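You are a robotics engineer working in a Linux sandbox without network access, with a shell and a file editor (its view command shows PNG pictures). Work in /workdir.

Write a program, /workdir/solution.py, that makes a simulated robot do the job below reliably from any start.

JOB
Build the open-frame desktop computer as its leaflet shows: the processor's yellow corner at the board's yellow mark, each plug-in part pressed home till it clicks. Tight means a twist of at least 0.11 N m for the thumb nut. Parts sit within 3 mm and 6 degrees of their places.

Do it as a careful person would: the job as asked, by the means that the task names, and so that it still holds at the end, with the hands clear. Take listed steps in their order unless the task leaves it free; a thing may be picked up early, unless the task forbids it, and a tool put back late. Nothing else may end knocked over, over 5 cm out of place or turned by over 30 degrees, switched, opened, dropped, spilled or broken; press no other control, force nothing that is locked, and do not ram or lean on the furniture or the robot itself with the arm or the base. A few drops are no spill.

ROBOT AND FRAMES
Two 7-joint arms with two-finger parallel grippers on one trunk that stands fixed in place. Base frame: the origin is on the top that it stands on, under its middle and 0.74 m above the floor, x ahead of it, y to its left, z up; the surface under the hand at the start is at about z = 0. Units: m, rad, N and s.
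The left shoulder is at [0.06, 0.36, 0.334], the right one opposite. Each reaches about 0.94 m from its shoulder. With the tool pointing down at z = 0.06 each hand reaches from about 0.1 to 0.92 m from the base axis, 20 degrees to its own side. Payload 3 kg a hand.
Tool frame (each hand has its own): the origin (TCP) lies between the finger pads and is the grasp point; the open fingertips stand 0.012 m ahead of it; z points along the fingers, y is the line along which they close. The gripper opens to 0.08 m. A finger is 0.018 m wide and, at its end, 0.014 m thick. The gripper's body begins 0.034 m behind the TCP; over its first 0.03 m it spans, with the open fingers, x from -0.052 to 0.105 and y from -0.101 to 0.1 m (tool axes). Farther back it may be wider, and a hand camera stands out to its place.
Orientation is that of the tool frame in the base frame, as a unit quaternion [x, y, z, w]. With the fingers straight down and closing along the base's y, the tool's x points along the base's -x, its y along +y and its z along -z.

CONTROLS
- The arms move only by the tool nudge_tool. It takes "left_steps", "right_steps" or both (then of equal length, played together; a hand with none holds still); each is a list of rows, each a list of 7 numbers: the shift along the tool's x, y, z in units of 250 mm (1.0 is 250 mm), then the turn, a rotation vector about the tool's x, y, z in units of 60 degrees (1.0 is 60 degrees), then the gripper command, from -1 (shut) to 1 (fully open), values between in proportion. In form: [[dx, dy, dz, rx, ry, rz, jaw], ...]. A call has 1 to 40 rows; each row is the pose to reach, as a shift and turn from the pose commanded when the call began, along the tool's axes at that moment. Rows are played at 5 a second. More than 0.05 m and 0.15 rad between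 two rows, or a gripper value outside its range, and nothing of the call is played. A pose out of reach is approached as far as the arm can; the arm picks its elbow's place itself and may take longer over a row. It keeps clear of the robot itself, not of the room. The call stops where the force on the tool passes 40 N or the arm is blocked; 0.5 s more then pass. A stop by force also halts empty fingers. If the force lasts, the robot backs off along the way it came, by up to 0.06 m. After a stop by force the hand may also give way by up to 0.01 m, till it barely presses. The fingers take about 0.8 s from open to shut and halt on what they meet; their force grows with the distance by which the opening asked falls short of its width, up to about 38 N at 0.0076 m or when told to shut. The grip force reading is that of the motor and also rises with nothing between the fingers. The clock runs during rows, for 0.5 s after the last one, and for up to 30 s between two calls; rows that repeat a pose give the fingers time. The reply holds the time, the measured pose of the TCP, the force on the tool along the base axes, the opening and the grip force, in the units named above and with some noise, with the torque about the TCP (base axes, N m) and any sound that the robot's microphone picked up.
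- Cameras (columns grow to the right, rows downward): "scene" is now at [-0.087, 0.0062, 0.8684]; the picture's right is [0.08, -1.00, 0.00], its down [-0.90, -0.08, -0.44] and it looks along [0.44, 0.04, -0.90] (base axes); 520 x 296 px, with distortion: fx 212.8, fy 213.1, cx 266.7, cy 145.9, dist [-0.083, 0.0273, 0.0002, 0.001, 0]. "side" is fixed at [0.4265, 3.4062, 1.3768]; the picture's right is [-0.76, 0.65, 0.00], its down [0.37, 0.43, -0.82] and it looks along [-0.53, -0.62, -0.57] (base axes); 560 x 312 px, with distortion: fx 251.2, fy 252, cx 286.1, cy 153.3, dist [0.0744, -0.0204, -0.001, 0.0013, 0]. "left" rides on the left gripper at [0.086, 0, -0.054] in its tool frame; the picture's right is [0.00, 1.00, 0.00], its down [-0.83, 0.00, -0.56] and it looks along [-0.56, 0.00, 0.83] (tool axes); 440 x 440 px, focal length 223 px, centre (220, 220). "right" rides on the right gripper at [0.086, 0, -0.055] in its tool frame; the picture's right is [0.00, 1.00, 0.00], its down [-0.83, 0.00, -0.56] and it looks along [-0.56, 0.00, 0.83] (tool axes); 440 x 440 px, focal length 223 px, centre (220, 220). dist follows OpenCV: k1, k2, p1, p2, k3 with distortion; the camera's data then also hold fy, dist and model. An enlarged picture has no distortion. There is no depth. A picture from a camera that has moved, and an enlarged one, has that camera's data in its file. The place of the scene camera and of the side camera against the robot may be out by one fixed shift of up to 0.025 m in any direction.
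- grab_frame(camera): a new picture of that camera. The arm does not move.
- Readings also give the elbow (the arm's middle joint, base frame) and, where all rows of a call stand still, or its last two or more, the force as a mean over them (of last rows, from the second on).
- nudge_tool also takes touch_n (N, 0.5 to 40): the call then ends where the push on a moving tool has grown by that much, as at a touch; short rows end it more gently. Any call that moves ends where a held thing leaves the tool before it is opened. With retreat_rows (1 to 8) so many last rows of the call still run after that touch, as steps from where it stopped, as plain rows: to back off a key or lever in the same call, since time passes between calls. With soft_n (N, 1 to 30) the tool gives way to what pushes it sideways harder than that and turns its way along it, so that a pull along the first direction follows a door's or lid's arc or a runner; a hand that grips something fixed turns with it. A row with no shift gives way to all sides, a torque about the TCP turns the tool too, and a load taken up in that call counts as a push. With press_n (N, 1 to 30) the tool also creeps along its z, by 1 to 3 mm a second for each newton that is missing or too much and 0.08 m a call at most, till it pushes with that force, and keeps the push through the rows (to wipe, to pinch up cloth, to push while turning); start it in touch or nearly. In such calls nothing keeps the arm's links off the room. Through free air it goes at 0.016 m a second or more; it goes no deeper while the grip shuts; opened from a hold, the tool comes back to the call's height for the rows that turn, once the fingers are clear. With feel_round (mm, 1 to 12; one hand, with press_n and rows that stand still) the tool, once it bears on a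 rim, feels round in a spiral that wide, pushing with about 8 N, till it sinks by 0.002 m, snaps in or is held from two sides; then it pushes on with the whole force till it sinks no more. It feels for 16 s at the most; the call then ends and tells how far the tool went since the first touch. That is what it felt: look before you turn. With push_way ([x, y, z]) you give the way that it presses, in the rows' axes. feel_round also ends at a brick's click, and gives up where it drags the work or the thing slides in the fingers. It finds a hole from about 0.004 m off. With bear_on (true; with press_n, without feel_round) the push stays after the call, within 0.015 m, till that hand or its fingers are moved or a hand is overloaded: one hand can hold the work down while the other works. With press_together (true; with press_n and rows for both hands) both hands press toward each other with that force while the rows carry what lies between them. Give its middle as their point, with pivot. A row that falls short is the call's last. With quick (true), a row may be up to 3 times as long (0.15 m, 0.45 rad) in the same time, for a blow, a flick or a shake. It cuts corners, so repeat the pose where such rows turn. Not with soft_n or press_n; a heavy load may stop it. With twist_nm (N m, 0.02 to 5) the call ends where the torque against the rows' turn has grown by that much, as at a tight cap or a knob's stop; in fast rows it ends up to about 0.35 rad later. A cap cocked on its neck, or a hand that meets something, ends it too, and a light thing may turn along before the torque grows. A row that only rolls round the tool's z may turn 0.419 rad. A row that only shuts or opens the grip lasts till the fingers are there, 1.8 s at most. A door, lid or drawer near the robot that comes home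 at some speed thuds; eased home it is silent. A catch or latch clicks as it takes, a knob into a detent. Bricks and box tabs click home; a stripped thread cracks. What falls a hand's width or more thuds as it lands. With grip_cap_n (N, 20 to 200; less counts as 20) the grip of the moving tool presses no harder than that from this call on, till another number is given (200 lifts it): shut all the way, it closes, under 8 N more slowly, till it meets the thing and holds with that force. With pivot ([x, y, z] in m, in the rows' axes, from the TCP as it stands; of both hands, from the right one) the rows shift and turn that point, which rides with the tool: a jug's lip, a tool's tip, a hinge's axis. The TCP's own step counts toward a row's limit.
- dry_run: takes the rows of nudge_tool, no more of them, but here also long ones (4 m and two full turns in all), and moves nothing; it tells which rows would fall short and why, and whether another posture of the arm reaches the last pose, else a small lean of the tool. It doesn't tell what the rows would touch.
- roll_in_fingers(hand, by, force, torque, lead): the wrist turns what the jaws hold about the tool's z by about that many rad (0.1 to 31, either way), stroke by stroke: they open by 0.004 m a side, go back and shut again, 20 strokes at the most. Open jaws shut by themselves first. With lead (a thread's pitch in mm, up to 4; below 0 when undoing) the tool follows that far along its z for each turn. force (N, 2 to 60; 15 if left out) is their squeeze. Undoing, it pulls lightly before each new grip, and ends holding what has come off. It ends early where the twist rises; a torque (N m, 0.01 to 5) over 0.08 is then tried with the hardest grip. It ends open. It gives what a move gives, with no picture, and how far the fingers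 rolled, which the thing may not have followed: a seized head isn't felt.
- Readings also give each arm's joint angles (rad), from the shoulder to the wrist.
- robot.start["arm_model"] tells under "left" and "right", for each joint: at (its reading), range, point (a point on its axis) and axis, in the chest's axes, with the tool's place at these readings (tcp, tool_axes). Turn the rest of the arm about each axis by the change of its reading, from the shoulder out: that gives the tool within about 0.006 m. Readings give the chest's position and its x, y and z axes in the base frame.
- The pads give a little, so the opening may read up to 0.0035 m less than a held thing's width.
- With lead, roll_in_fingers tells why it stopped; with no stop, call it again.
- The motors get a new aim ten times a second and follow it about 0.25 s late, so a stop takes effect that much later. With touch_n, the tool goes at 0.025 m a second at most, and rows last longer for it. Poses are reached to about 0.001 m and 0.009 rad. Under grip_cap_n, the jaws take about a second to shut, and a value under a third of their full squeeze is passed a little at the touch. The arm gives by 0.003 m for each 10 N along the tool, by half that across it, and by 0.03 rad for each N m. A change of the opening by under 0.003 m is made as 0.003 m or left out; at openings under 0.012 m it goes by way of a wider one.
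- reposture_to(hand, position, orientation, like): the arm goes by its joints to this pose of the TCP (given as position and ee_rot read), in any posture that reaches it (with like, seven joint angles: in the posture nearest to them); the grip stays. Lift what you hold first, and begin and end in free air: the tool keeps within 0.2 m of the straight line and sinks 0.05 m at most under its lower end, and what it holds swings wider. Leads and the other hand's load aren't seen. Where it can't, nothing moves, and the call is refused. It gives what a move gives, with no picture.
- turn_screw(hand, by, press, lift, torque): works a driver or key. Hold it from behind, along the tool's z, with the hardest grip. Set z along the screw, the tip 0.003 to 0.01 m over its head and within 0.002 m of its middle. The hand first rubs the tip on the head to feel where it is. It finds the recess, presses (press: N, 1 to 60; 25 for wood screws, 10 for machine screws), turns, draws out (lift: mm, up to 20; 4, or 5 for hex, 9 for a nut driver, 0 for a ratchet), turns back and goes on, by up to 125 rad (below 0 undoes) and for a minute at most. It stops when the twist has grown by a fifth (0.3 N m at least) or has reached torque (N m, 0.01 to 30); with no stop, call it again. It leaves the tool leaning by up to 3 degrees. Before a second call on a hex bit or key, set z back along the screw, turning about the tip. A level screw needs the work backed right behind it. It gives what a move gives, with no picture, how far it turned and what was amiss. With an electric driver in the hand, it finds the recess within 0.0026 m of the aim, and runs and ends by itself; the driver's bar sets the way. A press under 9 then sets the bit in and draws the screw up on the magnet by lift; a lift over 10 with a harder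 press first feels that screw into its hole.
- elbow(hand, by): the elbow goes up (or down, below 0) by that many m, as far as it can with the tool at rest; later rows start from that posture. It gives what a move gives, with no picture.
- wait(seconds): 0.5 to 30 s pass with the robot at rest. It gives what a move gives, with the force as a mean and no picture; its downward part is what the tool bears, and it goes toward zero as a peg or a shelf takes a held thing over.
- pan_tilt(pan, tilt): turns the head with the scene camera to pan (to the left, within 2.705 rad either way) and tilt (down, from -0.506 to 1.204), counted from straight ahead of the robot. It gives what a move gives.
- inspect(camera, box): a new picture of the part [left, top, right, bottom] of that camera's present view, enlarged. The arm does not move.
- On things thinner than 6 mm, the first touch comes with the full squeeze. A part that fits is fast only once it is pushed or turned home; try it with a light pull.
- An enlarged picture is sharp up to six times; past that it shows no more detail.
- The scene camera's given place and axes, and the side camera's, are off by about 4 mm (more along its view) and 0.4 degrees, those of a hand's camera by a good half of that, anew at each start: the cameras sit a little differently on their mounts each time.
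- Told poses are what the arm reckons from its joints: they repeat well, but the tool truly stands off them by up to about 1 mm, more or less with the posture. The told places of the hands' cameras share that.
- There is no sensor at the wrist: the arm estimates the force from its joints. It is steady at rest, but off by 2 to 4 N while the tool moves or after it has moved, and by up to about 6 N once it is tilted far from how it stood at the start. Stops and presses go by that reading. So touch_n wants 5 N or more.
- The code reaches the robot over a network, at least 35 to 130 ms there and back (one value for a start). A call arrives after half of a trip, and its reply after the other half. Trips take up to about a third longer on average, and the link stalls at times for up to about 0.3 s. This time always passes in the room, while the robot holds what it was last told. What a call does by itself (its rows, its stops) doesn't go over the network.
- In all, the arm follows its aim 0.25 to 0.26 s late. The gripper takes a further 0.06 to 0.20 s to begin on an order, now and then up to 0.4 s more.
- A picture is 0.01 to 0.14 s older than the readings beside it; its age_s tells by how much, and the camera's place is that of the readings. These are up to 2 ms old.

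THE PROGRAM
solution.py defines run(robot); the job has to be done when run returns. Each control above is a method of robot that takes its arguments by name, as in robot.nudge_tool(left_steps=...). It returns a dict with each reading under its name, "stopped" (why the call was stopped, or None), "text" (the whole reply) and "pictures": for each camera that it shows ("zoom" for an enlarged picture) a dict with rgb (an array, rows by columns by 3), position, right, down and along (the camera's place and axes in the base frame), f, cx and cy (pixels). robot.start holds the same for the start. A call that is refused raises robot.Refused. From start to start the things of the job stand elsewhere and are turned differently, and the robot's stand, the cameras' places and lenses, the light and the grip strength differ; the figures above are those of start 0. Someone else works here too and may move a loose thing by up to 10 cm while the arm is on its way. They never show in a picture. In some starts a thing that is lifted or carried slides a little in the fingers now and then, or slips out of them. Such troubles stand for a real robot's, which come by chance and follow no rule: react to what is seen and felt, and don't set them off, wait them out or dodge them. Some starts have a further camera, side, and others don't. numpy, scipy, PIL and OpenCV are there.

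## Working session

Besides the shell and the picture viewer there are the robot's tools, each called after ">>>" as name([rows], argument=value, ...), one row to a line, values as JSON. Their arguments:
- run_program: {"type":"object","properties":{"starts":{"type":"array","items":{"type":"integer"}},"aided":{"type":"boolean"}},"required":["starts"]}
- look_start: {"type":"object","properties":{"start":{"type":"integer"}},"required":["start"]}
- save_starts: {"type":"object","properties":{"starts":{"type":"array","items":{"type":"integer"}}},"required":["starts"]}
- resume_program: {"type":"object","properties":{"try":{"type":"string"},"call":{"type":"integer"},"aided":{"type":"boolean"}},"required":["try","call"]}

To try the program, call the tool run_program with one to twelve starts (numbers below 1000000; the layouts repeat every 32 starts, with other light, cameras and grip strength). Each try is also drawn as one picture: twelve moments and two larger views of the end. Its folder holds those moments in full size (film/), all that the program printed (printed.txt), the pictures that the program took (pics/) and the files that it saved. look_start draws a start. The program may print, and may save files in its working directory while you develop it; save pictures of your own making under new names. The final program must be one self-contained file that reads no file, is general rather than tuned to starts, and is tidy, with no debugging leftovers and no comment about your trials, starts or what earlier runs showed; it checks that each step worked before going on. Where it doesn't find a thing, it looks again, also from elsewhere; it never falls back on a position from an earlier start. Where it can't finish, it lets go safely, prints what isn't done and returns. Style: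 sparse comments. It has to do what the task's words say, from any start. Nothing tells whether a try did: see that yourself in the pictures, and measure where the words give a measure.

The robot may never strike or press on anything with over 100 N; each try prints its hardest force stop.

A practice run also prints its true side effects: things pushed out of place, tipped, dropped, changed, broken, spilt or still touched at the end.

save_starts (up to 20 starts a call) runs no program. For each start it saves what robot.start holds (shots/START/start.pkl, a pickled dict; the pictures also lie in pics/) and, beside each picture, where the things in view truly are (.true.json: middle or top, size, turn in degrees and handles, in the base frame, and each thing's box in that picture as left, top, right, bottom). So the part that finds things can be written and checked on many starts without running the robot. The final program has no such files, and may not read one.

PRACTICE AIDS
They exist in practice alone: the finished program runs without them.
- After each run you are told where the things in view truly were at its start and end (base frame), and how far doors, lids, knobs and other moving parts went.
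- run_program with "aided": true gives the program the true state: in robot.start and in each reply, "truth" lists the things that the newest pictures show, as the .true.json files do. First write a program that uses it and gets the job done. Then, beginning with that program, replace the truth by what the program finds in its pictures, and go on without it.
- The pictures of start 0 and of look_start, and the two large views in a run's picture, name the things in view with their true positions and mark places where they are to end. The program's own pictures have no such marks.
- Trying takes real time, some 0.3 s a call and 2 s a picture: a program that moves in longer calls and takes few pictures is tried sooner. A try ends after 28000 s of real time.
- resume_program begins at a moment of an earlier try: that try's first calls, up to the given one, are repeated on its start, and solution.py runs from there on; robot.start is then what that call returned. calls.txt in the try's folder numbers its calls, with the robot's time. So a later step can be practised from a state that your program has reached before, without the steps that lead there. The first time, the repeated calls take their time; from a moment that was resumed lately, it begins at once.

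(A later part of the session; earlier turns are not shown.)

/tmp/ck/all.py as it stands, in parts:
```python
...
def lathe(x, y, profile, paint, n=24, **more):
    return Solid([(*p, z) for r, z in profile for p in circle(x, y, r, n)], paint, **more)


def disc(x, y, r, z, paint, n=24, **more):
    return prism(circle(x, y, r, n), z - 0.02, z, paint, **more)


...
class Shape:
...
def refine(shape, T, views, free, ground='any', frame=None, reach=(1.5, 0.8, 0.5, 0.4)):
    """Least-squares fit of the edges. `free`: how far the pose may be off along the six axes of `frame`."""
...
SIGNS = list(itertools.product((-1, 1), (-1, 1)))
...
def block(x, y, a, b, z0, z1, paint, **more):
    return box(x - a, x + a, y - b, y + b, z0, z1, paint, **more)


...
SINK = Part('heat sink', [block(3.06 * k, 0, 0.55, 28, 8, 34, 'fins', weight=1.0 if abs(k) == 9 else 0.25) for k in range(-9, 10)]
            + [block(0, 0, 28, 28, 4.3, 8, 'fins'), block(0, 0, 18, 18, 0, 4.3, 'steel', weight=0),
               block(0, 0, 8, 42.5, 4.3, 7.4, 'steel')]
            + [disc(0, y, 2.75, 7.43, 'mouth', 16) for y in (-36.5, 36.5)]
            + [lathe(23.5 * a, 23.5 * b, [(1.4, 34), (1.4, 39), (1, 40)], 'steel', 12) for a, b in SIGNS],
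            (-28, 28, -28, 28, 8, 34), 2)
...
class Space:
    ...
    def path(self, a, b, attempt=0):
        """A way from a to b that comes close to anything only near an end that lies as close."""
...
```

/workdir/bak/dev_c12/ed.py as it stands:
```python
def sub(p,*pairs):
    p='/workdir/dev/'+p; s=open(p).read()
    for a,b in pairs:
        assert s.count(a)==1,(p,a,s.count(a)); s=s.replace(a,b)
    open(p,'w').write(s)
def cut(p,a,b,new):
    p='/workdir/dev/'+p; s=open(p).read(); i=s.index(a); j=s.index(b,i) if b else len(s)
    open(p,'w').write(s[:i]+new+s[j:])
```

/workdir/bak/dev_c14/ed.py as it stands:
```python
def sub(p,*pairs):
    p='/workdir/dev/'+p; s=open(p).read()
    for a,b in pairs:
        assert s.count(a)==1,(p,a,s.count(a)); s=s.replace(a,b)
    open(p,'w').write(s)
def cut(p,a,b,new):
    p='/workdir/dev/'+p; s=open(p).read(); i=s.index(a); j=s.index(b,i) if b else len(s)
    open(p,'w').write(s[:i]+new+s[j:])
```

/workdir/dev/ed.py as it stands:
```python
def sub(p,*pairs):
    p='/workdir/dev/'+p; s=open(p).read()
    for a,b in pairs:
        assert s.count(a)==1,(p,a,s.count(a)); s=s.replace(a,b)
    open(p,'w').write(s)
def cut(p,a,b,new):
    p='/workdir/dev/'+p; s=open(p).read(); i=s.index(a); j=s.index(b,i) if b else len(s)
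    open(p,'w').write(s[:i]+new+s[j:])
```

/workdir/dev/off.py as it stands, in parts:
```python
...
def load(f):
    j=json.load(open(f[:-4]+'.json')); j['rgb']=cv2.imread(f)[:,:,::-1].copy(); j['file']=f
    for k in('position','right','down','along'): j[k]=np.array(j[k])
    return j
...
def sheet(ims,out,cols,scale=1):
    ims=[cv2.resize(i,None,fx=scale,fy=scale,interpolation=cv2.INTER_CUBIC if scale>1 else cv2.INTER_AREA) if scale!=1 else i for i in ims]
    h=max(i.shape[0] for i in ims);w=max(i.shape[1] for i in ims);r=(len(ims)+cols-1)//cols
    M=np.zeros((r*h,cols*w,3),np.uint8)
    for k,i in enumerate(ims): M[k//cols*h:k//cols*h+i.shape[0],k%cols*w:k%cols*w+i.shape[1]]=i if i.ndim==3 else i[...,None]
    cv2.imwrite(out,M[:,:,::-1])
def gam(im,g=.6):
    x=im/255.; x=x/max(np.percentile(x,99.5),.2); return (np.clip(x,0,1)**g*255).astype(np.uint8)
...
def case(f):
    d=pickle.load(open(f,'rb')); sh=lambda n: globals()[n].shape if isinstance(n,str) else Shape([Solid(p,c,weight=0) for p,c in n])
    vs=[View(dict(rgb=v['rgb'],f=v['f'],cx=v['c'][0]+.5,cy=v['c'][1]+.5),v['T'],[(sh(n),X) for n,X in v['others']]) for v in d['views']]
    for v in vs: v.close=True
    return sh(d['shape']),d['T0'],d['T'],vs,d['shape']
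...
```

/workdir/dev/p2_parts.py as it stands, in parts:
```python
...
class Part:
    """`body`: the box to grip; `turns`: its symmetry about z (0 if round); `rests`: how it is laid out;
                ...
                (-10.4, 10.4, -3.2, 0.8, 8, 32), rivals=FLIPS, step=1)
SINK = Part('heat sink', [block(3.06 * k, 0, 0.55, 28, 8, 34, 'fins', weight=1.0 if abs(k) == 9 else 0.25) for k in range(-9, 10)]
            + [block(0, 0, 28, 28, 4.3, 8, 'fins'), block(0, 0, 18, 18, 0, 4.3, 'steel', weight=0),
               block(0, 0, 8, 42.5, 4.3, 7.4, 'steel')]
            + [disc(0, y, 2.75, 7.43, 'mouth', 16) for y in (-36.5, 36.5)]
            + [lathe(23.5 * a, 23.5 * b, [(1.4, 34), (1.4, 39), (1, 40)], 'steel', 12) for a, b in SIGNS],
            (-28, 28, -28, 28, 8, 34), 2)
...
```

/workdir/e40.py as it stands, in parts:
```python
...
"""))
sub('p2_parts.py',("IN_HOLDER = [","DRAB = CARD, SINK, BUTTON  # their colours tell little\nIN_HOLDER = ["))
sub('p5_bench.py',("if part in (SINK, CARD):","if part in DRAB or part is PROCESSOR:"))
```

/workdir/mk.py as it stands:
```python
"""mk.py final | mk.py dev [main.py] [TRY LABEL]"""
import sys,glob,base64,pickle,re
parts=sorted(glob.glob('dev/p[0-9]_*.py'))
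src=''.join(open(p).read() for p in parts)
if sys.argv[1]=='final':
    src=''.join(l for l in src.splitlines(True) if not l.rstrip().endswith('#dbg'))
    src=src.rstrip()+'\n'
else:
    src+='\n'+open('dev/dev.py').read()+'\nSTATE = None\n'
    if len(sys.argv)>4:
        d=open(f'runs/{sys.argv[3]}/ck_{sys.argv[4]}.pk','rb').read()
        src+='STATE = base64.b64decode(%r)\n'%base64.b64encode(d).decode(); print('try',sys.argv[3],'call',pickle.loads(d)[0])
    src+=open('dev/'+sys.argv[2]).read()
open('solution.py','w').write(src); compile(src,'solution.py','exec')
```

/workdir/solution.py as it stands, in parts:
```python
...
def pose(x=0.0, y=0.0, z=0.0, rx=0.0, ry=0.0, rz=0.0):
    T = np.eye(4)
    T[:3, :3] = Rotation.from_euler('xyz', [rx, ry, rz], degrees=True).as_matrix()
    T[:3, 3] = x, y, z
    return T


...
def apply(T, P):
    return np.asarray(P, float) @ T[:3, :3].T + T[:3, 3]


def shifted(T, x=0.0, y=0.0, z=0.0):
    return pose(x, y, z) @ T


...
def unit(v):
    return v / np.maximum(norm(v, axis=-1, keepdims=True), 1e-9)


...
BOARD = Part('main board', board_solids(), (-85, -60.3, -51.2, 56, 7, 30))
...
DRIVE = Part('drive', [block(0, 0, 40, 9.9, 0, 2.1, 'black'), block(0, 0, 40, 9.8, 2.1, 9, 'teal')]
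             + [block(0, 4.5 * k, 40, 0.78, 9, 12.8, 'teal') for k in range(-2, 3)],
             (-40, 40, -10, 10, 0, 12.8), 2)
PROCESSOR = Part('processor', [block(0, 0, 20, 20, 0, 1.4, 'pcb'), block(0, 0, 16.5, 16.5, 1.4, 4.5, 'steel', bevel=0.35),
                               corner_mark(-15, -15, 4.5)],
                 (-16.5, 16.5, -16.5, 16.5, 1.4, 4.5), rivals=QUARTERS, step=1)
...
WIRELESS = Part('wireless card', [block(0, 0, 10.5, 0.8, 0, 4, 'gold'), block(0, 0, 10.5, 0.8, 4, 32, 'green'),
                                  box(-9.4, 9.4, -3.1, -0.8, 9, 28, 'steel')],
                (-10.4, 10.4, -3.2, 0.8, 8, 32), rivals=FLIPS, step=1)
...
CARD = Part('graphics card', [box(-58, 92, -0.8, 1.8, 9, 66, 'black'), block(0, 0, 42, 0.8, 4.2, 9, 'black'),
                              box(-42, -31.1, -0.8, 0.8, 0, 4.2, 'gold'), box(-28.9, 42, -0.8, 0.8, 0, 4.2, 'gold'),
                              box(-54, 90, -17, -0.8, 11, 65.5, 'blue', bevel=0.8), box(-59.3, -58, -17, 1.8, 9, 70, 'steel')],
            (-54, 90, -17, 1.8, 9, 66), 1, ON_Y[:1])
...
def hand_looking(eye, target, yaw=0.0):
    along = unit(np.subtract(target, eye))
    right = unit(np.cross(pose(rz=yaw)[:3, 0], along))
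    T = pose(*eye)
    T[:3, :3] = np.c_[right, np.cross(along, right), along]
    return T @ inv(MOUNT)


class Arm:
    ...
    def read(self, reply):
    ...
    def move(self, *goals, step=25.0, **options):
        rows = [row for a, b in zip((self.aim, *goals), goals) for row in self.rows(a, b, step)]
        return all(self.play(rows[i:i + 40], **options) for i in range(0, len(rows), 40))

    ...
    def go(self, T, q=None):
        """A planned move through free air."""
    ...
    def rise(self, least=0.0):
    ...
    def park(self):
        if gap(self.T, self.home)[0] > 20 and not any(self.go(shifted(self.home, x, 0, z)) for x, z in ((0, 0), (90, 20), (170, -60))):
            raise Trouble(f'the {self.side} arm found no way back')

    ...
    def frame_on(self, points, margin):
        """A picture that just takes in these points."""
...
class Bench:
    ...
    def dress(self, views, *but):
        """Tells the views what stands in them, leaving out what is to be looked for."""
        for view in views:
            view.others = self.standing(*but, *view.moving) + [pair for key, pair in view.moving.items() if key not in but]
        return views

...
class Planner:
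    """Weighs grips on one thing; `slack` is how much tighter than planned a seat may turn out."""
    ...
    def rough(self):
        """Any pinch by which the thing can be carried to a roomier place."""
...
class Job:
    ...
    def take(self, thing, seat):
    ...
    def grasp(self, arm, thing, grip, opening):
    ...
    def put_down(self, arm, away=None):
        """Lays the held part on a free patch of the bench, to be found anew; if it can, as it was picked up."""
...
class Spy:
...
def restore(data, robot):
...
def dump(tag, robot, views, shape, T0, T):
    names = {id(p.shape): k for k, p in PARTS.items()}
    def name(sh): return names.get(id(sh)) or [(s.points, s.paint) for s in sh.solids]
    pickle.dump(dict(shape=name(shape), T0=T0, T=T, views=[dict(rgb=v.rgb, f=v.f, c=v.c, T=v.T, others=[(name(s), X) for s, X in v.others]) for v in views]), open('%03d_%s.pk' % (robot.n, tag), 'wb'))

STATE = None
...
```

View /workdir/v/a.png

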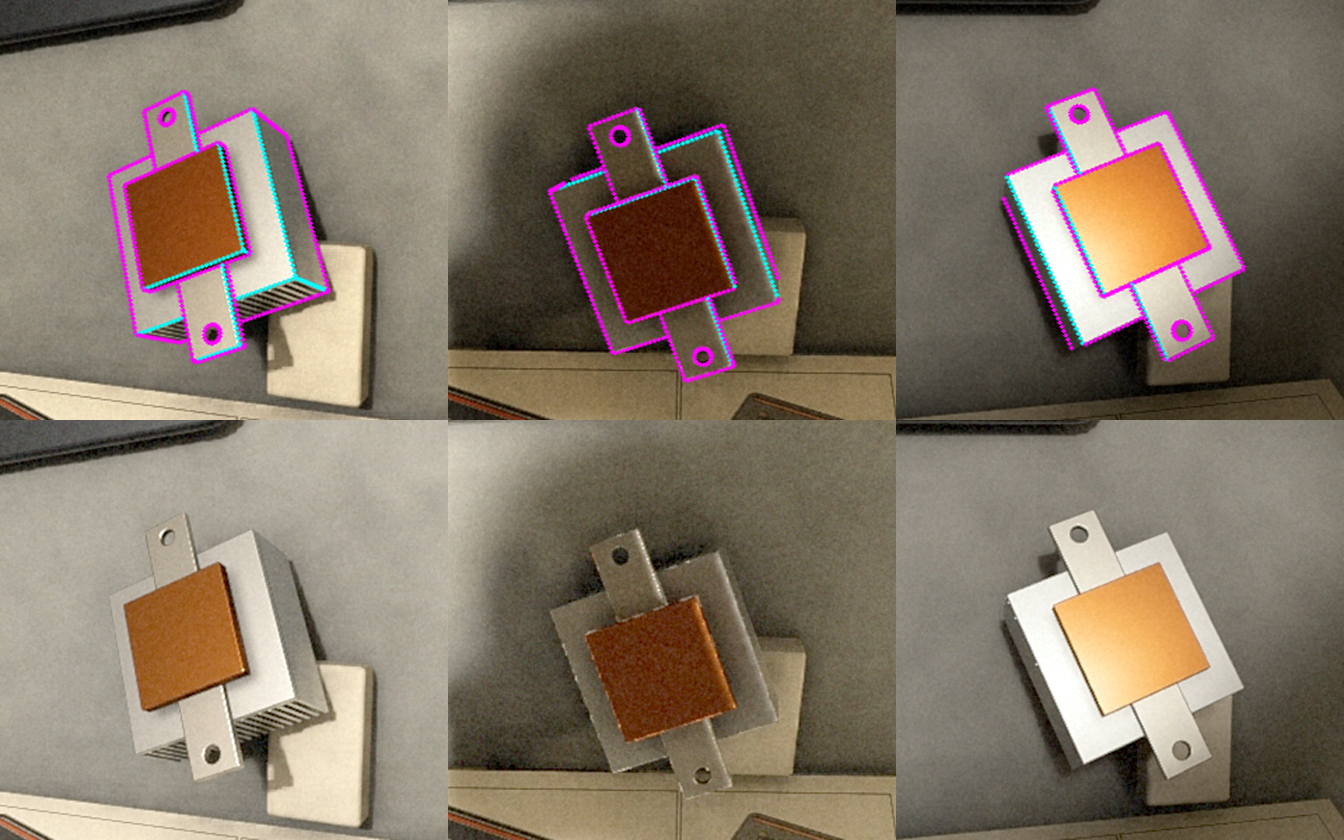

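```bash
cd /workdir && cat > t51.py <<'EOF'
import sys; sys.path.insert(0,'dev')
from off import *
def log(*a): pass
OLD=SINK.shape
def mk(base,paint):
  return Shape([block(3.06 * k, 0, 0.55, 28, 11, 34, 'fins', weight=1.0 if abs(k) == 9 else 0.25) for k in range(-9, 10)]
            + [block(0, 0, 28, 28, base, 11, paint), block(0, 0, 17.7, 17.7, 0, 4.4, 'orange'), block(0, 0, 8, 42.5, 4.4, 7.4, 'steel')]
            + [disc(0, y, 2.75, z, 'mouth', 16) for y in (-36.5, 36.5) for z in (4.39,7.43)]
            + [lathe(23.5 * a, 23.5 * b, [(1.4, 34), (1.4, 39), (1, 40)], 'steel', 12) for a, b in SIGNS],1.5)
NEW=[mk(7.4,'fins'),mk(7.4,'steel'),mk(7.9,'steel')]
R=[]
for f in sorted(glob.glob('runs/04[12]*/*_loc.pk')+glob.glob('runs/04[12]*/*_held.pk')):
    d=pickle.load(open(f,'rb'))
    if d['shape']!='SINK': continue
    sh,T0,T,vs,n=case(f)
    fs=[refine(s,T,vs,(1,1,1,.3,.3,1),'table' if 'loc' in f else 'any') for s in [OLD]+NEW]
    R.append(['loc' in f]+[x.score for x in fs]+list((fs[2].T-fs[0].T)[:3,3]))
R=np.array(R)
for k in 0,1: print(k,(R[:,0]==k).sum(),R[R[:,0]==k].mean(0),R[R[:,0]==k].min(0),np.abs(R[R[:,0]==k][:,-3:]).max(0))
EOF
python3 t51.py
```

```text
0 46 [0.    0.569 0.577 0.565 0.593 0.012 0.042 0.032] [ 0.     0.408  0.409  0.377  0.417 -0.223 -0.341 -0.179] [0.312 0.341 0.296]
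1 36 [ 1.     0.558  0.557  0.556  0.561  0.014  0.006 -0.013] [ 1.     0.102  0.107  0.092  0.09  -0.127 -0.359 -0.764] [0.296 0.409 0.764]
```

```bash
cd /workdir && python3 - <<'EOF'
import sys; sys.path.insert(0,'dev')
from ed import *
sub('p2_parts.py',("""SINK = Part('heat sink', [block(3.06 * k, 0, 0.55, 28, 8, 34, 'fins', weight=1.0 if abs(k) == 9 else 0.25) for k in range(-9, 10)]
            + [block(0, 0, 28, 28, 4.3, 8, 'fins'), block(0, 0, 18, 18, 0, 4.3, 'steel', weight=0),
               block(0, 0, 8, 42.5, 4.3, 7.4, 'steel')]
            + [disc(0, y, 2.75, 7.43, 'mouth', 16) for y in (-36.5, 36.5)]
""","""SINK = Part('heat sink', [block(3.06 * k, 0, 0.55, 28, 11, 34, 'fins', weight=1.0 if abs(k) == 9 else 0.25)
                          for k in range(-9, 10)]
            + [block(0, 0, 28, 28, 7.9, 11, 'fins'), block(0, 0, 27.9, 27.9, 7.85, 7.9, 'steel', weight=0),
               block(0, 0, 17.7, 17.7, 0, 4.4, 'orange'), block(0, 0, 8, 42.5, 4.4, 7.4, 'steel')]
            + [disc(0, y, 2.75, z, 'mouth', 16) for y in (-36.5, 36.5) for z in (4.39, 7.43)]
"""))
EOF
python3 t40.py '042_start42/12*_seek.pk' '042_start42/1354_seek.pk' '042_start42/130*_pin.pk' '042_start42/131*_pin.pk' '042_start42/126*_pin.pk' -v 2>&1 | cut -c1-230
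```

```text
runs/042_start42/1248_seek.pk leads heat sink 11,522,155,20,180 8,521,156,20,180 7,521,159,20,180 6,519,154,34,174 2,581,-67,42,90 2,579,-67,42,90 7s
runs/042_start42/1291_seek.pk leads heat sink 10,521,154,20,180 9,520,157,20,180 8,527,158,20,180 7,519,158,29,167 5,585,191,43,90 4,591,-75,52,90 8s
runs/042_start42/1354_seek.pk leads heat sink 11,521,154,20,180 4,-50,449,34,176 3,-57,204,26,160 2,522,151,24,164 2,-63,-271,39,100 2,579,181,20,0 24s
runs/042_start42/1301_pin.pk heat sink lead [521. 158.  20.] -> 0.97 [ 519.  155.   44. -163.    0.  -68.] mid [525. 157.  25.] 10s
    option 0.58 0.73 0.97 0 519,155,44,-163,0,-68
    option 0.48 0.25 0.51 0.06 520,154,54,-180,-0,-68
    option 0.46 0.19 0.37 0 518,159,45,134,-4,17
    option 0.45 0.21 0.39 0 517,163,44,-136,4,-170
    option 0.42 0.23 0.39 0 516,156,48,-156,41,-148
    option 0.45 0.34 0.56 0.04 523,154,37,180,1,110
    option 0.57 0.35 0.62 0.04 520,155,44,177,-1,107
runs/042_start42/1311_pin.pk heat sink lead [589. 222.  28.] -> 0.34 [574. 209.  27. -20.  86. -20.] mid [594. 209.  29.] 12s
    option 0.3 0.16 0.22 0 633,207,140,-114,-54,76
    option 0.3 0.19 0.25 0 636,209,143,86,68,-152
    option 0.3 0.18 0.29 0.06 637,209,147,-130,90,0
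    option 0.3 0.21 0.29 0 628,190,144,48,34,152
    option 0.3 0.25 0.3 0 631,219,178,175,-6,-25
    option 0.3 0.23 0.29 0.04 577,221,21,-4,-87,-178
    option 0.3 0.23 0.29 0.04 574,222,21,-41,87,-40
    option 0.3 0.28 0.34 0.04 574,209,27,-20,86,-20
    option 0.3 0.22 0.29 0.04 572,201,27,-147,-88,-35
runs/042_start42/1260_pin.pk heat sink lead [586. -66.  42.] -> 0.34 [632. -80. 164. -92.  78. -22.] mid [639. -61. 164.] 9s
    option 0.3 0.31 0.34 0 632,-80,164,-92,78,-22
    option 0.3 0.26 0.29 0 636,-73,149,-162,-78,104
    option 0.3 0.24 0.32 0.04 609,-80,41,-90,0,68
    option 0.3 0.21 0.29 0.04 590,-39,53,92,1,-17
    option 0.3 0.21 0.27 0.04 596,-73,35,-90,1,60
    option 0.3 0.22 0.3 0.04 591,-41,45,91,0,-25
runs/042_start42/1269_pin.pk heat sink lead [586. -66.  42.] -> 0.37 [640. -86. 148.   6.  -2. -69.] mid [638. -86. 168.] 10s
    option 0.3 0.25 0.28 0 627,-93,154,116,64,-144
    option 0.3 0.32 0.37 0 640,-86,148,6,-2,-69
    option 0.3 0.27 0.29 0 642,-83,129,140,-82,-170
    option 0.3 0.23 0.31 0.04 612,-69,45,-92,1,86
    option 0.3 0.2 0.28 0.04 598,-39,45,90,-0,-14
    option 0.3 0.21 0.27 0.04 601,-74,37,-91,0,66
    option 0.3 0.24 0.32 0.04 589,-44,43,90,-1,-26
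```

```bash
cd /workdir && grep -H "^FOUND" runs/*/log.txt | python3 -c "
import sys,re,numpy as np,collections
from scipy.spatial.transform import Rotation as R
D=collections.defaultdict(list)
for l in sys.stdin:
    m=re.match(r'runs/(\S+)/log.txt:FOUND ([a-z ]+) ([\d.]+) (\S+)',l)
    if not m: continue
    try: v=np.array(m[4].split(','),float)
    except: continue
    up=R.from_euler('xyz',v[3:],degrees=True).as_matrix()[2]
    k=np.abs(up).argmax(); D[m[2],'xyz'[k]+'+-'[int(up[k]<0)]].append((float(m[3]),m[1][:3]+'_'+m[1][9:]))
for k in sorted(D): print(k,len(D[k]),' '.join('%.2f(%s)'%x for x in D[k][-6:]))
"
```

```text
('boot stick', 'y+') 1 1.27(036_12)
('boot stick', 'z+') 2 0.72(034_32) 0.85(034_33)
('drive', 'z+') 7 1.55(034_33) 1.21(038_13) 1.55(038_7) 1.57(038_7) 1.57(038_7) 1.16(042_46)
('fan', 'z+') 2 0.86(034_33) 0.99(042_47)
('fan', 'z-') 1 1.09(034_32)
('graphics card', 'y+') 9 0.87(041_1) 0.77(041_13) 0.81(041_15) 0.81(042_46) 0.84(042_47) 0.84(042_47)
('heat sink', 'y-') 1 0.79(034_32)
('heat sink', 'z+') 9 1.12(034_33) 0.81(036_13) 0.79(038_11) 0.82(041_6) 0.84(041_8) 0.82(041_9)
('main board', 'z+') 11 0.73(041_15) 0.81(041_15) 0.86(041_15) 0.82(041_15) 0.71(042_42) 0.93(042_44)
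('memory module', 'x+') 4 1.06(034_33) 1.05(034_33) 1.68(038_11) 1.70(038_11)
('memory module', 'x-') 10 1.31(041_12) 1.34(041_8) 1.04(042_32) 1.17(042_44) 1.19(042_44) 1.22(042_44)
('memory module', 'z+') 2 0.97(034_33) 0.96(041_13)
('power button', 'x+') 16 0.78(041_13) 0.83(041_15) 0.83(041_3) 0.63(042_36) 0.71(042_44) 0.75(042_47)
('power button', 'x-') 14 0.85(038_6) 0.97(038_6) 0.93(038_6) 0.95(038_6) 0.87(041_9) 0.86(042_34)
('power button', 'y+') 1 0.83(041_6)
('power button', 'z-') 2 0.61(036_13) 0.65(036_13)
('power module', 'x+') 1 1.12(036_10)
('power module', 'x-') 1 1.37(036_10)
('power module', 'y+') 1 0.92(034_32)
('power module', 'z+') 1 1.06(034_33)
('power module', 'z-') 1 0.71(036_10)
('processor', 'z+') 7 1.02(034_32) 1.11(034_33) 0.85(038_7) 1.15(041_9) 0.74(042_32) 1.08(042_46)
('spacer', 'x+') 8 0.98(038_8) 0.98(038_8) 0.61(038_9) 1.06(038_9) 0.87(038_9) 0.98(038_9)
('spacer', 'x-') 2 0.91(038_8) 0.92(038_9)
('spacer', 'y+') 4 0.79(038_8) 0.73(038_8) 0.64(038_8) 0.62(038_8)
('spacer', 'y-') 8 0.88(038_8) 0.58(038_8) 0.72(038_8) 0.63(038_8) 0.95(038_9) 0.95(038_9)
('spacer', 'z+') 11 1.20(041_8) 1.12(041_9) 1.21(042_34) 1.20(042_36) 1.04(042_36) 1.17(042_44)
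('spacer', 'z-') 10 1.18(038_13) 1.20(041_12) 0.95(041_12) 1.29(041_15) 1.22(041_8) 0.93(042_34)
('thumb nut', 'y-') 1 1.09(038_7)
('thumb nut', 'z+') 8 1.26(034_33) 1.13(036_3) 1.41(036_3) 1.25(036_3) 1.24(041_3) 1.31(042_44)
('thumb nut', 'z-') 11 1.32(036_10) 1.43(036_6) 1.32(038_13) 1.43(038_7) 1.15(041_13) 1.34(042_46)
```

```bash
cd /workdir && cat dev/p4_hand.py dev/m1.py dev/m7.py dev/dev.py
```

```text
# ---------------------------------------------------------------- one arm with its hand and camera

# Stretches of a pad's outline: both ends and the way out of the pad.
PAD_EDGES = np.array([((8.8, 2.5, 9.3), (8.8, 8, 9.3), (0, 0, 1)), ((8.8, 9.5, 7.5), (8.8, 9.5, -3), (0, 1, 0)),
                      ((-8, 2.5, -6.2), (-8, 7, -6.2), (0, 0, -1)), ((-0.6, 8.1, -6.2), (-6.6, 8.1, -6.2), (0, 1, 0))])


@functools.lru_cache(None)
def hand_shape(opening):
    camera, stalk = [(93, -49), (71, -62), (85, -85), (108, -70)], [(20, -88), (25, -102), (75, -66), (82, -80)]
    solids = [box(-21, 21, -101, 101, -125, -34, 'finger'), box(-52, -20, -17, 17, -82, -45, 'finger')]
    solids += [Solid([(x, y, z) for x, z in side for y in (-16, 16)], 'finger') for side in (camera, stalk)]
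    outline = [(9, 0, 12), (9, 14, 12), (9, 0, -5), (10.5, 25, -22), (10.5, 25, -34), (10.5, 11, -34)]
    return Shape(solids + [Solid([(a * x, side * (opening / 2 + y), z) for x, y, z in outline for a in (-1, 1)], 'finger')
                           for side in (-1, 1)], step=4)


@functools.lru_cache(None)
def finger_shape(opening):
    return Shape(hand_shape(opening).solids[-2:], step=4)


def clearance(shape, T, things):
    """How far the shape at pose T keeps off these (shape, pose) pairs, counted up to 6 mm."""
    least, back = 6.0, inv(T)
    middles = apply(back, [S[:3, :3] @ other.middle + S[:3, 3] for other, S in things])
    for apart, (other, S) in zip(shape.distance(middles), things):
        if apart < other.radius + least:
            corners = apply(inv(S) @ T, shape.points)
            low, high = corners.min(0) - least, corners.max(0) + least
            if (low < other.middle + other.half).all() and (high > other.middle - other.half).all():
                edges = other.edges[:, other.edges[2] > low[2]].T
                least = min(least, other.distance(corners).min(), shape.distance(apply(back @ S, edges)).min(initial=least))
    return least


def camera_pose(picture):
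    T = pose(*(1000 * np.array(picture['position'])))
    T[:3, :3] = Rotation.from_matrix(np.c_[picture['right'], picture['down'], picture['along']]).as_matrix()
    return T


def pad_shift(view, tool, opening):
    """How far the dark finger pads seem to stand off their place, in the tool's axes, and how well they showed."""
    ends = np.array([(edge + np.outer((1, 1, 0), (0, opening / 2, 0))) * (1, side, 1) for edge in PAD_EDGES for side in (-1, 1)])
    a, b, out = (view.project(apply(tool, P)) for P in (ends[:, 0], ends[:, 1], ends[:, 0] + ends[:, 2]))
    across = unit(b - a) @ np.array([[0.0, 1.0], [-1.0, 0.0]])
    across = (across * np.sign((across * (out - a)).sum(1, keepdims=True)))[:, None]
    points, best = np.linspace(ends[:, 0], ends[:, 1], 8), np.zeros(3)
    for span, grain, step in (10, 0.8, 3.0), (1.6, 0.2, 1.2), (0.4, 0.05, 1.0):
        shifts = best + grid((span, span, 1.4 * span), grain) @ MOUNT[:3, :3].T
        uv = view.project(apply(tool, points[:, :, None] + shifts))
        inner, outer = (view.sample(uv + k * step * across, 0.7 * step)[..., 0] for k in (-1, 1))
        rise = (np.exp(outer) - np.exp(inner)).mean(0)
        if step > 2:
            scores = (np.clip(outer - inner, -0.4, 0.6) - 0.3 * inner).mean((0, 1))
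        else:
            scores = (rise / (np.abs(rise).max(1, keepdims=True) + 2)).mean(0)
        best = shifts[scores.argmax()]
    return best, scores.max()


def hand_looking(eye, target, yaw=0.0):
    along = unit(np.subtract(target, eye))
    right = unit(np.cross(pose(rz=yaw)[:3, 0], along))
    T = pose(*eye)
    T[:3, :3] = np.c_[right, np.cross(along, right), along]
    return T @ inv(MOUNT)


class Arm:
    """`T` is the tool's measured pose, `aim` its commanded one, `camera` the camera's true pose on the tool."""

    def __init__(self, robot, side, bench):
        self.robot, self.side, self.bench = robot, side, bench
        self.chain = Chain(robot.start['arm_model'][side], pose(*(1000 * np.array(robot.start['chest position']))))
        self.home = hand_down(260, self.chain.points[0, 1], 480)
        self.jaw, self.other, self.attitude = 80.0, None, self.home
        self.read(robot.start)
        self.aim = self.T
        self.camera = inv(self.T) @ camera_pose(robot.start['pictures'][side])

    def read(self, reply):
        def value(name):
            return np.array(reply[f'{self.side}_{name}'], float)
        self.T = pose(*(1000 * value('position')))
        self.T[:3, :3] = Rotation.from_quat(value('ee_rot')).as_matrix()
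        self.q, self.width = value('joint angles'), 1000 * float(value('grip_width'))
        self.force, self.moment, self.squeeze = value('contact_force'), value('moment'), float(value('finger_force'))
        self.stopped, self.text = reply['stopped'], reply['text']
        heard = ' '.join(line for line in self.text.split('\n') if line.startswith('heard'))
        self.bench.clicks += heard.count('snap') - heard.count('pop')

    @property
    def balked(self):
        """The last move fell short, and not for a light touch."""
        return any(words in self.text for words in ('out of reach', 'was blocked', 'passed its limit'))

    @property
    def held(self):
        return next((thing for thing in self.bench.things if thing.on is self), None)

    def play(self, rows, **options):
        """Runs through rows of (pose, opening); tells whether it got to the end."""
        steps = [[*(untwist(inv(self.aim) @ T) / np.repeat([250, 60], 3)).tolist(), float(jaw) / 40 - 1] for T, jaw in rows]
        self.read(self.robot.nudge_tool(**{self.side + '_steps': steps}, **options))
        poses, self.jaw = [self.aim] + [T for T, _ in rows], rows[-1][1]
        arrived = not self.stopped and 'out of reach' not in self.text
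        if "row's line" in self.text:
            line = [a @ twist(k * untwist(inv(a) @ b)) for a, b in zip(poses, poses[1:]) for k in np.linspace(0, 1, 30)]
            self.aim = min(line, key=lambda T: norm((T - self.T) * (60, 60, 60, 1)))
        else:
            self.aim = poses[-1] if arrived and 'press_n' not in options else self.T
        self.check_hold()
        return arrived

    def check_hold(self, least=0.7):
        """The fingers let go of whatever else they have shut on, once the part has left them."""
        if self.held and self.jaw == 0 and (self.width < least or 'left the tool' in self.text):
            if self.width > 0.7:
                self.open_to(loosened(self.width))
            raise Lost

    def rows(self, a, b, step=25.0):
        d = untwist(inv(a) @ b)
        n = int(max(norm(d[:3]) / step, norm(d[3:]) / 6)) + 1
        return [(a @ twist(d * (k + 1) / n), self.jaw) for k in range(n)]

    def move(self, *goals, step=25.0, **options):
        rows = [row for a, b in zip((self.aim, *goals), goals) for row in self.rows(a, b, step)]
        return all(self.play(rows[i:i + 40], **options) for i in range(0, len(rows), 40))

    def open_to(self, opening):
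        self.play([(self.aim, min(opening, 80.0))])

    @property
    def grip(self):
        return Grip(inv(self.held.local), self.width + 1)

    @property
    def load(self):
        return self.held.part.balls(self.held.local) if self.held else ()

    def space(self, other=None, hands=True):
        """With the other arm at the joint angles `other`; its hand counts only with `hands`."""
        P, r = self.other.chain.balls(self.other.q if other is None else other, self.other.load)
        count = None if hands else len(self.chain.radii) - len(HAND_BALLS) - 1
        return Space(self.chain, self.bench.room, self.bench.boxes(), np.c_[P[0], r][:count], self.load)

    def posture(self, T, space, in_transit=True, thorough=True):
        """The least awkward joint angles for T, with their cost."""
        best = np.inf, None
        for spare in (0, 60, 300) if thorough else (0,):
            Q = self.chain.postures(T, self.q, spare)
            if len(Q):
                free = space.clearance(Q, in_transit)
                cramped = np.maximum(0, 30 - free) / 15 + np.maximum(0, 15 - free) / 1.5
                cost = self.chain.strain(Q) + cramped + 0.1 * np.abs(Q - self.q).max(1)
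                cost[free < 0] = np.inf
                best = min(best, (cost.min(), Q[cost.argmin()]), key=lambda pair: pair[0])
            if best[0] < 3:
                break
        return best

    def go(self, T, q=None):
        """A planned move through free air."""
        space = self.space()
        q = self.posture(T, space)[1] if q is None else q
        if q is None:
            return False
        for attempt in range(3):
            self.rise(40 * attempt)
            path = space.path(self.q, q, attempt)
            if path and self.follow(path, T):
                return True
            if path and self.stopped == 'leant':
                break
        log('go failed', self.side, show(T), path is None)  #dbg
        return False

    def reposture(self, T, q):
        self.read(self.robot.reposture_to(hand=self.side, position=(T[:3, 3] / 1000).tolist(), like=q.tolist(),
                                          orientation=Rotation.from_matrix(T[:3, :3]).as_quat().tolist()))

    def swing(self, q, T=None, splits=3):
        """One move by the joints, in shorter steps if the robot won't take it at once; tells whether it got there."""
        goal, start, self.stopped = self.chain.tools(q)[0] if T is None else T, (self.T, self.q), None
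        try:
            self.reposture(goal, q)
        except self.robot.Refused:
            if splits and np.abs(q - self.q).max() > 0.15 and self.swing((self.q + q) / 2, None, splits - 1):
                return self.swing(q, T, splits - 1)
            needed = self.held or T is not None
            return needed and not self.stopped and near(goal, self.T, 80, 30) and self.move(goal, touch_n=14)
        if self.stopped and 'leant on' in self.text:
            with contextlib.suppress(self.robot.Refused):
                self.reposture(*start)
            self.stopped = 'leant'
        self.aim = self.T if self.stopped else goal
        self.check_hold()
        return not self.stopped

    def follow(self, path, T):
        stops = [q for a, b in zip(path, path[1:]) for q in np.linspace(a, b, int(np.abs(b - a)[:6].max() / 1.2) + 2)[1:]]
        return all(self.swing(q) or not self.stopped for q in stops[:-1]) and self.swing(stops[-1], T)

    def lifted(self, T, q, space, least=0.0, way=(0, 0, 1)):
        """The first pose on the way up from T that is clear of all things, with its joint angles."""
        best = -np.inf, T, q
        for height in np.arange(least, least + 141, 10):
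            above = shifted(T, *(height * np.array(way)))
            (q,), (solved,) = self.chain.solve(above, [q], rounds=12)
            free = space.clearance(q)[0] - height / 40
            if solved and free > best[0]:
                best = free, above, q
            if not solved or free + height / 40 > 20:
                break
        return best

    def glide(self, *goals):
        """Short straight moves through free air that keep the arm's posture."""
        for T in goals:
            path = self.chain.line(self.q, T)
            if not (path and self.follow([self.q, *path], T)):
                log('glide failed', self.side, show(T), path is None)  #dbg
                return False
        return True

    def rise(self, least=0.0):
        outward = unit(min(self.aim[:2, 3] - SHOULDERS, key=norm))
        for way in (0, 0, 1), (*(0.7 * outward), 0.7):
            free, above, _ = self.lifted(self.aim, self.q, self.space(), least, way)
            if gap(above, self.aim)[0] > 1:
                self.glide(above)
            if free > 0:
                break

    def park(self):
        if gap(self.T, self.home)[0] > 20 and not any(self.go(shifted(self.home, x, 0, z)) for x, z in ((0, 0), (90, 20), (170, -60))):
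            raise Trouble(f'the {self.side} arm found no way back')

    def look(self, zoom=1.0, at=None):
        middle = np.array([220.0, 220.0])
        if at is not None:
            P = apply(inv(self.T @ MOUNT), at)
            middle = np.clip(middle + 223 * P[:2] / max(P[2], 1), 220 / zoom, 440 - 220 / zoom)
        frame = np.clip(np.r_[middle - 220 / zoom, middle + 220 / zoom], 0, 440)
        self.read(self.robot.wait(seconds=0.5))
        self.check_hold()
        picture = self.robot.inspect(camera=self.side, box=frame.tolist())['pictures']['zoom']
        view = View(picture, self.T @ self.camera)
        for arm in self, self.other:
            view.moving[arm] = (finger_shape if arm is self else hand_shape)(round(arm.width)), arm.T
            if arm.held:
                view.moving[arm.held] = arm.held.part.shape, arm.held.T
        return view

    def calibrate(self):
        """Finds where the camera truly sits from a picture of the fingers."""
        self.open_to(50)
        found = []
        for lean in 0, -12, 10, -25:
            if self.go(self.home @ pose(ry=lean)):
                shift, score = pad_shift(self.look(2.1, apply(self.T, (4, 0, 2))), self.T, self.width)
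                log('calibration', self.side, shift, score)  #dbg
                found += [shift] * int(score > 0.6)
                agreed = [other for other in found if norm(other - shift) < 0.6]
                if len(agreed) > 1:
                    self.camera = shifted(self.camera, *-np.mean(agreed, 0))
                    return
        raise Trouble(f'the {self.side} camera does not show the fingers well enough')

    def frame_on(self, points, margin):
        """A picture that just takes in these points."""
        P = apply(inv(self.T @ MOUNT), points)
        uv = P[:, :2] / np.maximum(P[:, 2:], 20)
        low, high = np.maximum(uv.min(0), -0.98), np.minimum(uv.max(0), 0.98)
        half = (high - low).max() / 2 + margin / np.median(P[:, 2])
        view = self.look(np.clip(0.98 / half, 1, 6), apply(self.T @ MOUNT, 100 * np.r_[(low + high) / 2, 1]))
        view.close = True
        return view


def run(robot):
    robot=Spy(robot)
    try:
        if STATE: job=restore(STATE,robot); [a.read(robot.start) for a in job.bench.arms]
        else: job=Job(robot)
        try:
            if not STATE:
                job.bench.overview(); job.bench.survey(); job.list_seats(); checkpoint(job,'survey')
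            job.build()
        except (Trouble, robot.Refused) as e:
            log('STOPPED',e,traceback.format_exc()); print('Stopped:',e,len(job.seats))
        job.withdraw(); log('END',robot.n,robot.t,job.doubts); print(job.doubts)
    except Exception: log('EXC',traceback.format_exc()); print('EXC')
import os
RNG = None
class Dropper:
    """forces one drop per seat"""
    when = None; count = 0
def truth_of(robot, tag):
    out = {}
    for cam in ('left', 'right', 'scene'):
        r = robot.grab_frame(camera=cam)
        for t in r.get('truth', []): out[(t['name'], tuple(t['centre']))] = t
    json.dump(list(out.values()), open('%03d_truth.json' % robot.n, 'w'))
    return list(out.values())
def force_drop(arm):
    Dropper.when = None
    d = np.r_[RNG.normal(size=2) * 6, 0] * (arm.T[2, 3] > 75) * RNG.integers(2)
    log('DROP', arm.held.part.name, show(arm.held.T))
    a = arm.aim
    rows = [(shifted(a, *d * k), min(80, arm.width + 16)) for k in (1, 2, 2, 2)]
    steps = [[*(untwist(inv(a) @ T) / np.repeat([250, 60], 3)).tolist(), float(j) / 40 - 1] for T, j in rows]
    arm.read(arm.robot.nudge_tool(**{arm.side + '_steps': steps})); arm.aim = arm.T; arm.jaw = rows[-1][1]
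    raise Lost
_play, _follow, _seek, _lower, _regard = Arm.play, Arm.follow, Bench.seek, Job.lower, Job.regard
def play(self, rows, **o):
    r = _play(self, rows, **o)
    if self.held and Dropper.when == 'lift' and o.get('touch_n') == 25: force_drop(self)
    return r
def follow(self, path, T):
    if self.held and Dropper.when == 'transit' and Dropper.count:
        q = path[0] + RNG.uniform(0.1, 1) * (path[1] - path[0]) if len(path) > 2 or RNG.random() < 2 else path[1]
        _follow(self, [path[0], q], self.chain.tools(q)[0]); force_drop(self)
    return _follow(self, path, T)
def regard(self, arm):
    Dropper.count += 1
    if Dropper.when == 'risen': force_drop(arm)
    return _regard(self, arm)
def lower(self, arm, seat, *a):
    if Dropper.when == 'seat': force_drop(arm)
    return _lower(self, arm, seat, *a)
def seek(self, part, *a):
    t0 = time.time()
    try: thing = _seek(self, part, *a)
    except Trouble: thing = None
    tr = truth_of(self.robot, 'seek')
    ref = thing.middle if thing else (a[0] if a else np.zeros(3))
    same = sorted([t for t in tr if part.name in t['name']], key=lambda t: norm(1000 * np.array(t['centre']) - ref))
    log('SEEK', part.name, 'real %.0f' % (time.time() - t0), thing and thing.middle, thing and tilt_of(thing.T), 'TRUE', *([same[0]['name'], 1000 * np.array(same[0]['centre']), same[0].get('tilt'), same[0].get('yaw')] if same else [[t['name'] for t in tr]]))
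    if thing is None: raise Trouble('not found ' + part.name)
    return thing
def screw_down(self, arm, seat):
    self.ease(arm); arm.open_to(NUT_OPENING); seat.local = seat.local @ pose(z=4.3); arm.held.put(seat.T, seat.base)
    arm.move(shifted(arm.aim, z=35), step=8); arm.rise(); return True
Arm.play, Arm.follow, Bench.seek, Job.lower, Job.regard, Job.screw_down = play, follow, seek, lower, regard, screw_down
def run(robot):
    global RNG
    robot = Spy(robot)
    RNG = np.random.default_rng(int(1e4 * abs(robot.start['right_position'][0])) + SEED)
    try:
        if STATE: job = restore(STATE, robot); [a.read(robot.start) for a in job.bench.arms]
        else: job = Job(robot); job.bench.overview(); job.bench.survey(); job.list_seats(); checkpoint(job, 'survey')
        while job.seats:
            seat = job.seats[0]
            chance = {SPACER: 0.5, NUT: 0.5, BOARD: 0.3}.get(seat.part, 0.8)
            Dropper.when, Dropper.count = RNG.choice(['lift', 'risen', 'transit', 'seat'], p=[.2, .25, .45, .1]) if RNG.random() < chance else None, 0
            try: job.fill(seat)
            except (Trouble, robot.Refused) as e:
                log('STOPPED', seat.part.name, e, traceback.format_exc()); print('Stopped:', e, len(job.seats))
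                Dropper.when = None; job.withdraw()
                if seat.part in (SPACER, BOARD): break
            job.seats.pop(0); checkpoint(job, len(job.seats))
        job.withdraw(); log('END', robot.n, robot.t)
    except Exception: log('EXC', traceback.format_exc()); print('EXC')
SEED = 0
import pickle, time, traceback, json, base64, warnings
warnings.filterwarnings('ignore', 'Gimbal')
np.set_printoptions(suppress=True, precision=2, linewidth=200)
LOG = open('log.txt', 'w')
PARTS = {k: v for k, v in globals().items() if isinstance(v, Part)}
def log(*a):
    print(*[round(float(x), 2) if isinstance(x, (float, np.floating)) else ','.join('%.1f' % v for v in x) if isinstance(x, np.ndarray) and x.ndim == 1 else x for x in a], file=LOG, flush=True)
def show(T):
    return np.r_[T[:3, 3], Rotation.from_matrix(T[:3, :3]).as_euler('xyz', degrees=True)]
class Spy:
    def __init__(s, robot):
        s.r = robot; s.start = robot.start; s.Refused = robot.Refused; s.n = 0; s.full = open('full.txt', 'w'); s.t = 0; s.t0 = time.time()
    def __getattr__(s, name):
        def f(**kw):
            s.n += 1
            brief = {k: (np.round(v[-1], 3).tolist(), len(v)) if k.endswith('_steps') else v for k, v in kw.items()}
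            try: r = getattr(s.r, name)(**kw)
            except s.Refused as e:
                log('#%d' % s.n, name, 'REFUSED', e); print('#%d' % s.n, name, brief, 'REFUSED', e, file=s.full, flush=True); raise
            print('#%d' % s.n, name, brief, '\n' + r['text'], file=s.full, flush=True)
            s.t = r.get('t', s.t)
            if name == 'inspect' or name == 'wait' and 'heard' not in r['text'] and not r['stopped']: pass
            else:
                extra = [l for l in r['text'].split('\n') if l and not l.startswith(('t:', 'left_', 'right_', 'chest', 'head pan', 'left joints allow', 'right joints allow', 'stops so far'))]
                side = kw.get('hand') or ('left' if 'left_steps' in kw else 'right')
                opts = {k: v for k, v in kw.items() if not k.endswith('_steps') and k not in ('hand', 'position', 'orientation', 'like')}
                if (extra or set(opts) - {'touch_n', 'pan', 'tilt'} or r['stopped']) and side + '_position' in r:
                    log('#%d' % s.n, name, opts, 'z %.1f F' % (1000 * r[side + '_position'][2]), np.array(r[side + '_contact_force']), 'Mz', r[side + '_moment'][2], 'w %.1f' % (1000 * r[side + '_grip_width']), ' | '.join(extra).replace('the force on the tool changed by as much as was asked', 'TOUCH').replace("; the commanded pose now lies on the row's line, as far along as the tool got", ' (on line)'))
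            return r
        return f
def checkpoint(job, label, *_):
    import io, sys, types
    def plain(o, memo):
        if isinstance(o, Spy): return ('@', 'robot')
        if isinstance(o, Part): return ('@', [k for k, v in PARTS.items() if v is o][0])
        if type(o).__name__ in ('Thing', 'Arm', 'Bench', 'Job', 'Chain', 'Seat', 'Grip'):
            if id(o) not in memo:
                memo[id(o)] = None; memo[id(o)] = (type(o).__name__, {k: plain(v, memo) for k, v in o.__dict__.items()})
            return ('#', id(o))
        if isinstance(o, list): return [plain(x, memo) for x in o]
        if isinstance(o, tuple): return ('()', [plain(x, memo) for x in o])
        if isinstance(o, dict): return ('{}', [(plain(k, memo), plain(v, memo)) for k, v in o.items()])
        if isinstance(o, View): return None
        return o
    memo = {}; root = plain(job, memo)
    pickle.dump((job.robot.n, root, memo), open('ck_%s.pk' % label, 'wb'))
    log('== checkpoint', label, 'call', job.robot.n, 't', job.robot.t, 'real %.0f' % (time.time() - job.robot.t0))
def restore(data, robot):
    n, root, memo = pickle.loads(data); made = {k: object.__new__(globals()[c]) for k, (c, _) in memo.items()}
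    def back(o):
        if isinstance(o, list): return [back(x) for x in o]
        if isinstance(o, tuple):
            t, v = o
            return (robot if v == 'robot' else PARTS[v]) if t == '@' else made[v] if t == '#' else tuple(back(x) for x in v) if t == '()' else {back(a): back(b) for a, b in v}
        return o
    for k, (c, d) in memo.items(): made[k].__dict__.update({a: back(b) for a, b in d.items()})
    robot.n = n
    for o in made.values():
        for a, v in dict(Bench=dict(refused=[], barren=[], sweeps=1), Job=dict(doubts=[], missing=None, moves=0), Thing=dict(doubtful=False, origin=np.eye(4)), Arm=dict(attitude=hand_down(0, 0, 0))).get(type(o).__name__, {}).items(): o.__dict__.setdefault(a, v)
    return back(root)
def dump(tag, robot, views, shape, T0, T):
    names = {id(p.shape): k for k, p in PARTS.items()}
    def name(sh): return names.get(id(sh)) or [(s.points, s.paint) for s in sh.solids]
    pickle.dump(dict(shape=name(shape), T0=T0, T=T, views=[dict(rgb=v.rgb, f=v.f, c=v.c, T=v.T, others=[(name(s), X) for s, X in v.others]) for v in views]), open('%03d_%s.pk' % (robot.n, tag), 'wb'))
```

```bash
cd /workdir && cat > dev/m11.py <<'EOF'
def run(robot):
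    robot=Spy(robot)
    job=restore(STATE,robot); [a.read(robot.start) for a in job.bench.arms]
    b=job.bench
    for part in (PROCESSOR,DRIVE,CARD,WIRELESS,BOARD):
        try:
            seat=next(s for s in job.seats if s.part is part); thing=next(t for t in b.things if t.part is part)
            plan=Planner(b,thing).rough() if part is CARD else None
            if plan:
                job.grasp(plan.arm,thing,plan.grip,plan.opening); arm=plan.arm; arm.move(shifted(arm.aim,z=30)); arm.rise()
            else: arm=job.take(thing,seat)
            s=np.sign(arm.home[1,3]); o=arm.other
            for roll in (0,90,180,-90):
                T=pose(380,0,330); z=unit(np.array([0,-s,0.15])); x=np.array([-1.,0,0]); T[:3,:3]=np.c_[x,np.cross(z,x),z]; T=T@pose(rz=roll)
                T=shifted(T,*(np.array([380,0,330])-apply(T@thing.local,part.shape.middle)))
                if not arm.go(T): continue
                d=170+part.radius*1.3
                for e in ((0,-s*.8,.6),(-.3,-s*.8,.5),(0,-s*.6,.8)):
                    if any(o.go(hand_looking(thing.middle+d*np.array(e),thing.middle,yaw)) for yaw in (90*s,45*s,0)):
                        vs=b.dress([o.frame_on(thing.points,12)],thing); dump('under',robot,vs,part.shape,thing.T,thing.T); break
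            o.park()
            job.put_down(arm)
        except Lost:
            log('lost',part.name)
            for a in b.arms: a.rise()
        except Exception: log('EXC',traceback.format_exc())
EOF
grep -n "checkpoint survey" runs/042_start3[47]/log.txt; python3 mk.py dev m11.py 042_start37 survey && wc -l solution.py
```

```text
runs/042_start34/log.txt:24:== checkpoint survey call 55 t 63.8 real 101
runs/042_start37/log.txt:24:== checkpoint survey call 53 t 59.3 real 92
try 042_start37 call 53
2739 solution.py
```

>>> resume_program(try="042_start37", call=53)

```text
start 37: the program ran to its end; ended at 374 s after 200 calls; force stops 0; side effects: pc board is still touched; picture: runs/043_start37/film.png
truly, at the start (base frame, m): open computer frame middle [0.362, 0.026, 0.019], turned -94.0 degrees; main board middle [0.325, 0.314, 0.036], turned -93.0 degrees; brass spacer middle [0.623, 0.323, 0.007], turned -44.0 degrees; brass spacer middle [0.543, 0.256, 0.007], turned -21.0 degrees; brass spacer middle [0.455, 0.283, 0.007], turned -69.0 degrees; processor middle [0.538, 0.169, 0.002], turned 146.0 degrees; thumb nut middle [0.445, 0.365, 0.005], turned -167.0 degrees; thumb nut middle [0.483, 0.209, 0.005], turned 173.0 degrees; memory module middle [0.402, -0.191, 0.026], turned -89.0 degrees; memory module middle [0.403, -0.229, 0.026], turned -89.0 degrees; graphics card middle [0.079, -0.17, 0.01], turned 82.0 degrees; wireless card middle [0.444, -0.363, 0.025], turned -89.0 degrees; boot stick middle [0.395, -0.364, 0.03], turned -89.0 degrees; power module middle [0.429, -0.273, 0.029], turned -89.0 degrees; power button module middle [0.183, 0.01, 0.008], turned -115.0 degrees; drive module middle [0.622, -0.239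, 0.007], turned -112.0 degrees
truly, at the end (base frame, m): open computer frame middle [0.362, 0.026, 0.019], turned -94.0 degrees; main board middle [0.38, 0.0, 0.33], turned 0.0 degrees; brass spacer middle [0.623, 0.323, 0.007], turned -44.0 degrees; brass spacer middle [0.543, 0.256, 0.007], turned -21.0 degrees; brass spacer middle [0.455, 0.283, 0.007], turned -69.0 degrees; processor middle [0.2, -0.121, 0.002], turned 55.0 degrees; thumb nut middle [0.445, 0.365, 0.005], turned -167.0 degrees; thumb nut middle [0.207, 0.371, 0.005], turned 165.0 degrees; thumb nut middle [0.483, 0.209, 0.005], turned 173.0 degrees; memory module middle [0.403, -0.198, 0.026], turned -89.0 degrees; memory module middle [0.403, -0.236, 0.026], turned -89.0 degrees; graphics card middle [0.079, -0.17, 0.01], turned 82.0 degrees; wireless card middle [0.361, 0.18, 0.002], turned -148.0 degrees; boot stick middle [0.396, -0.346, 0.021], turned 91.0 degrees; power button module middle [0.183, 0.01, 0.008], turned -115.0 degrees; drive module middle [0.201, 0.08, 0.007], turned -143.0 degrees
```

```bash
cd /workdir && grep -E "EXC|Error|lost|Trouble" runs/043_start37/log.txt | head; cat > t52.py <<'EOF'
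import sys; sys.path.insert(0,'dev')
from off import *
ims=[];ov=[]
for f in sorted(glob.glob('runs/%s/*_under.pk'%sys.argv[1])):
    sh,T0,T,vs,n=case(f); print(f,n); ims.append(gam(vs[0].rgb,.8))
sheet(ims,'v/a.png',4,.75)
EOF
python3 t52.py 043_start37
```

```text
lost processor
lost drive
EXC Traceback (most recent call last):
AttributeError: 'NoneType' object has no attribute 'part'
lost wireless card
EXC Traceback (most recent call last):
    raise Trouble(f'no place to lay the {thing.part.name} down')
<run_path>.Trouble: no place to lay the main board down
runs/043_start37/077_under.pk PROCESSOR
runs/043_start37/081_under.pk PROCESSOR
runs/043_start37/085_under.pk PROCESSOR
runs/043_start37/091_under.pk PROCESSOR
runs/043_start37/125_under.pk DRIVE
runs/043_start37/129_under.pk DRIVE
runs/043_start37/134_under.pk DRIVE
runs/043_start37/139_under.pk DRIVE
runs/043_start37/196_under.pk WIRELESS
runs/043_start37/200_under.pk WIRELESS
runs/043_start37/204_under.pk WIRELESS
runs/043_start37/210_under.pk WIRELESS
runs/043_start37/238_under.pk BOARD
runs/043_start37/242_under.pk BOARD
runs/043_start37/247_under.pk BOARD
runs/043_start37/252_under.pk BOARD
```

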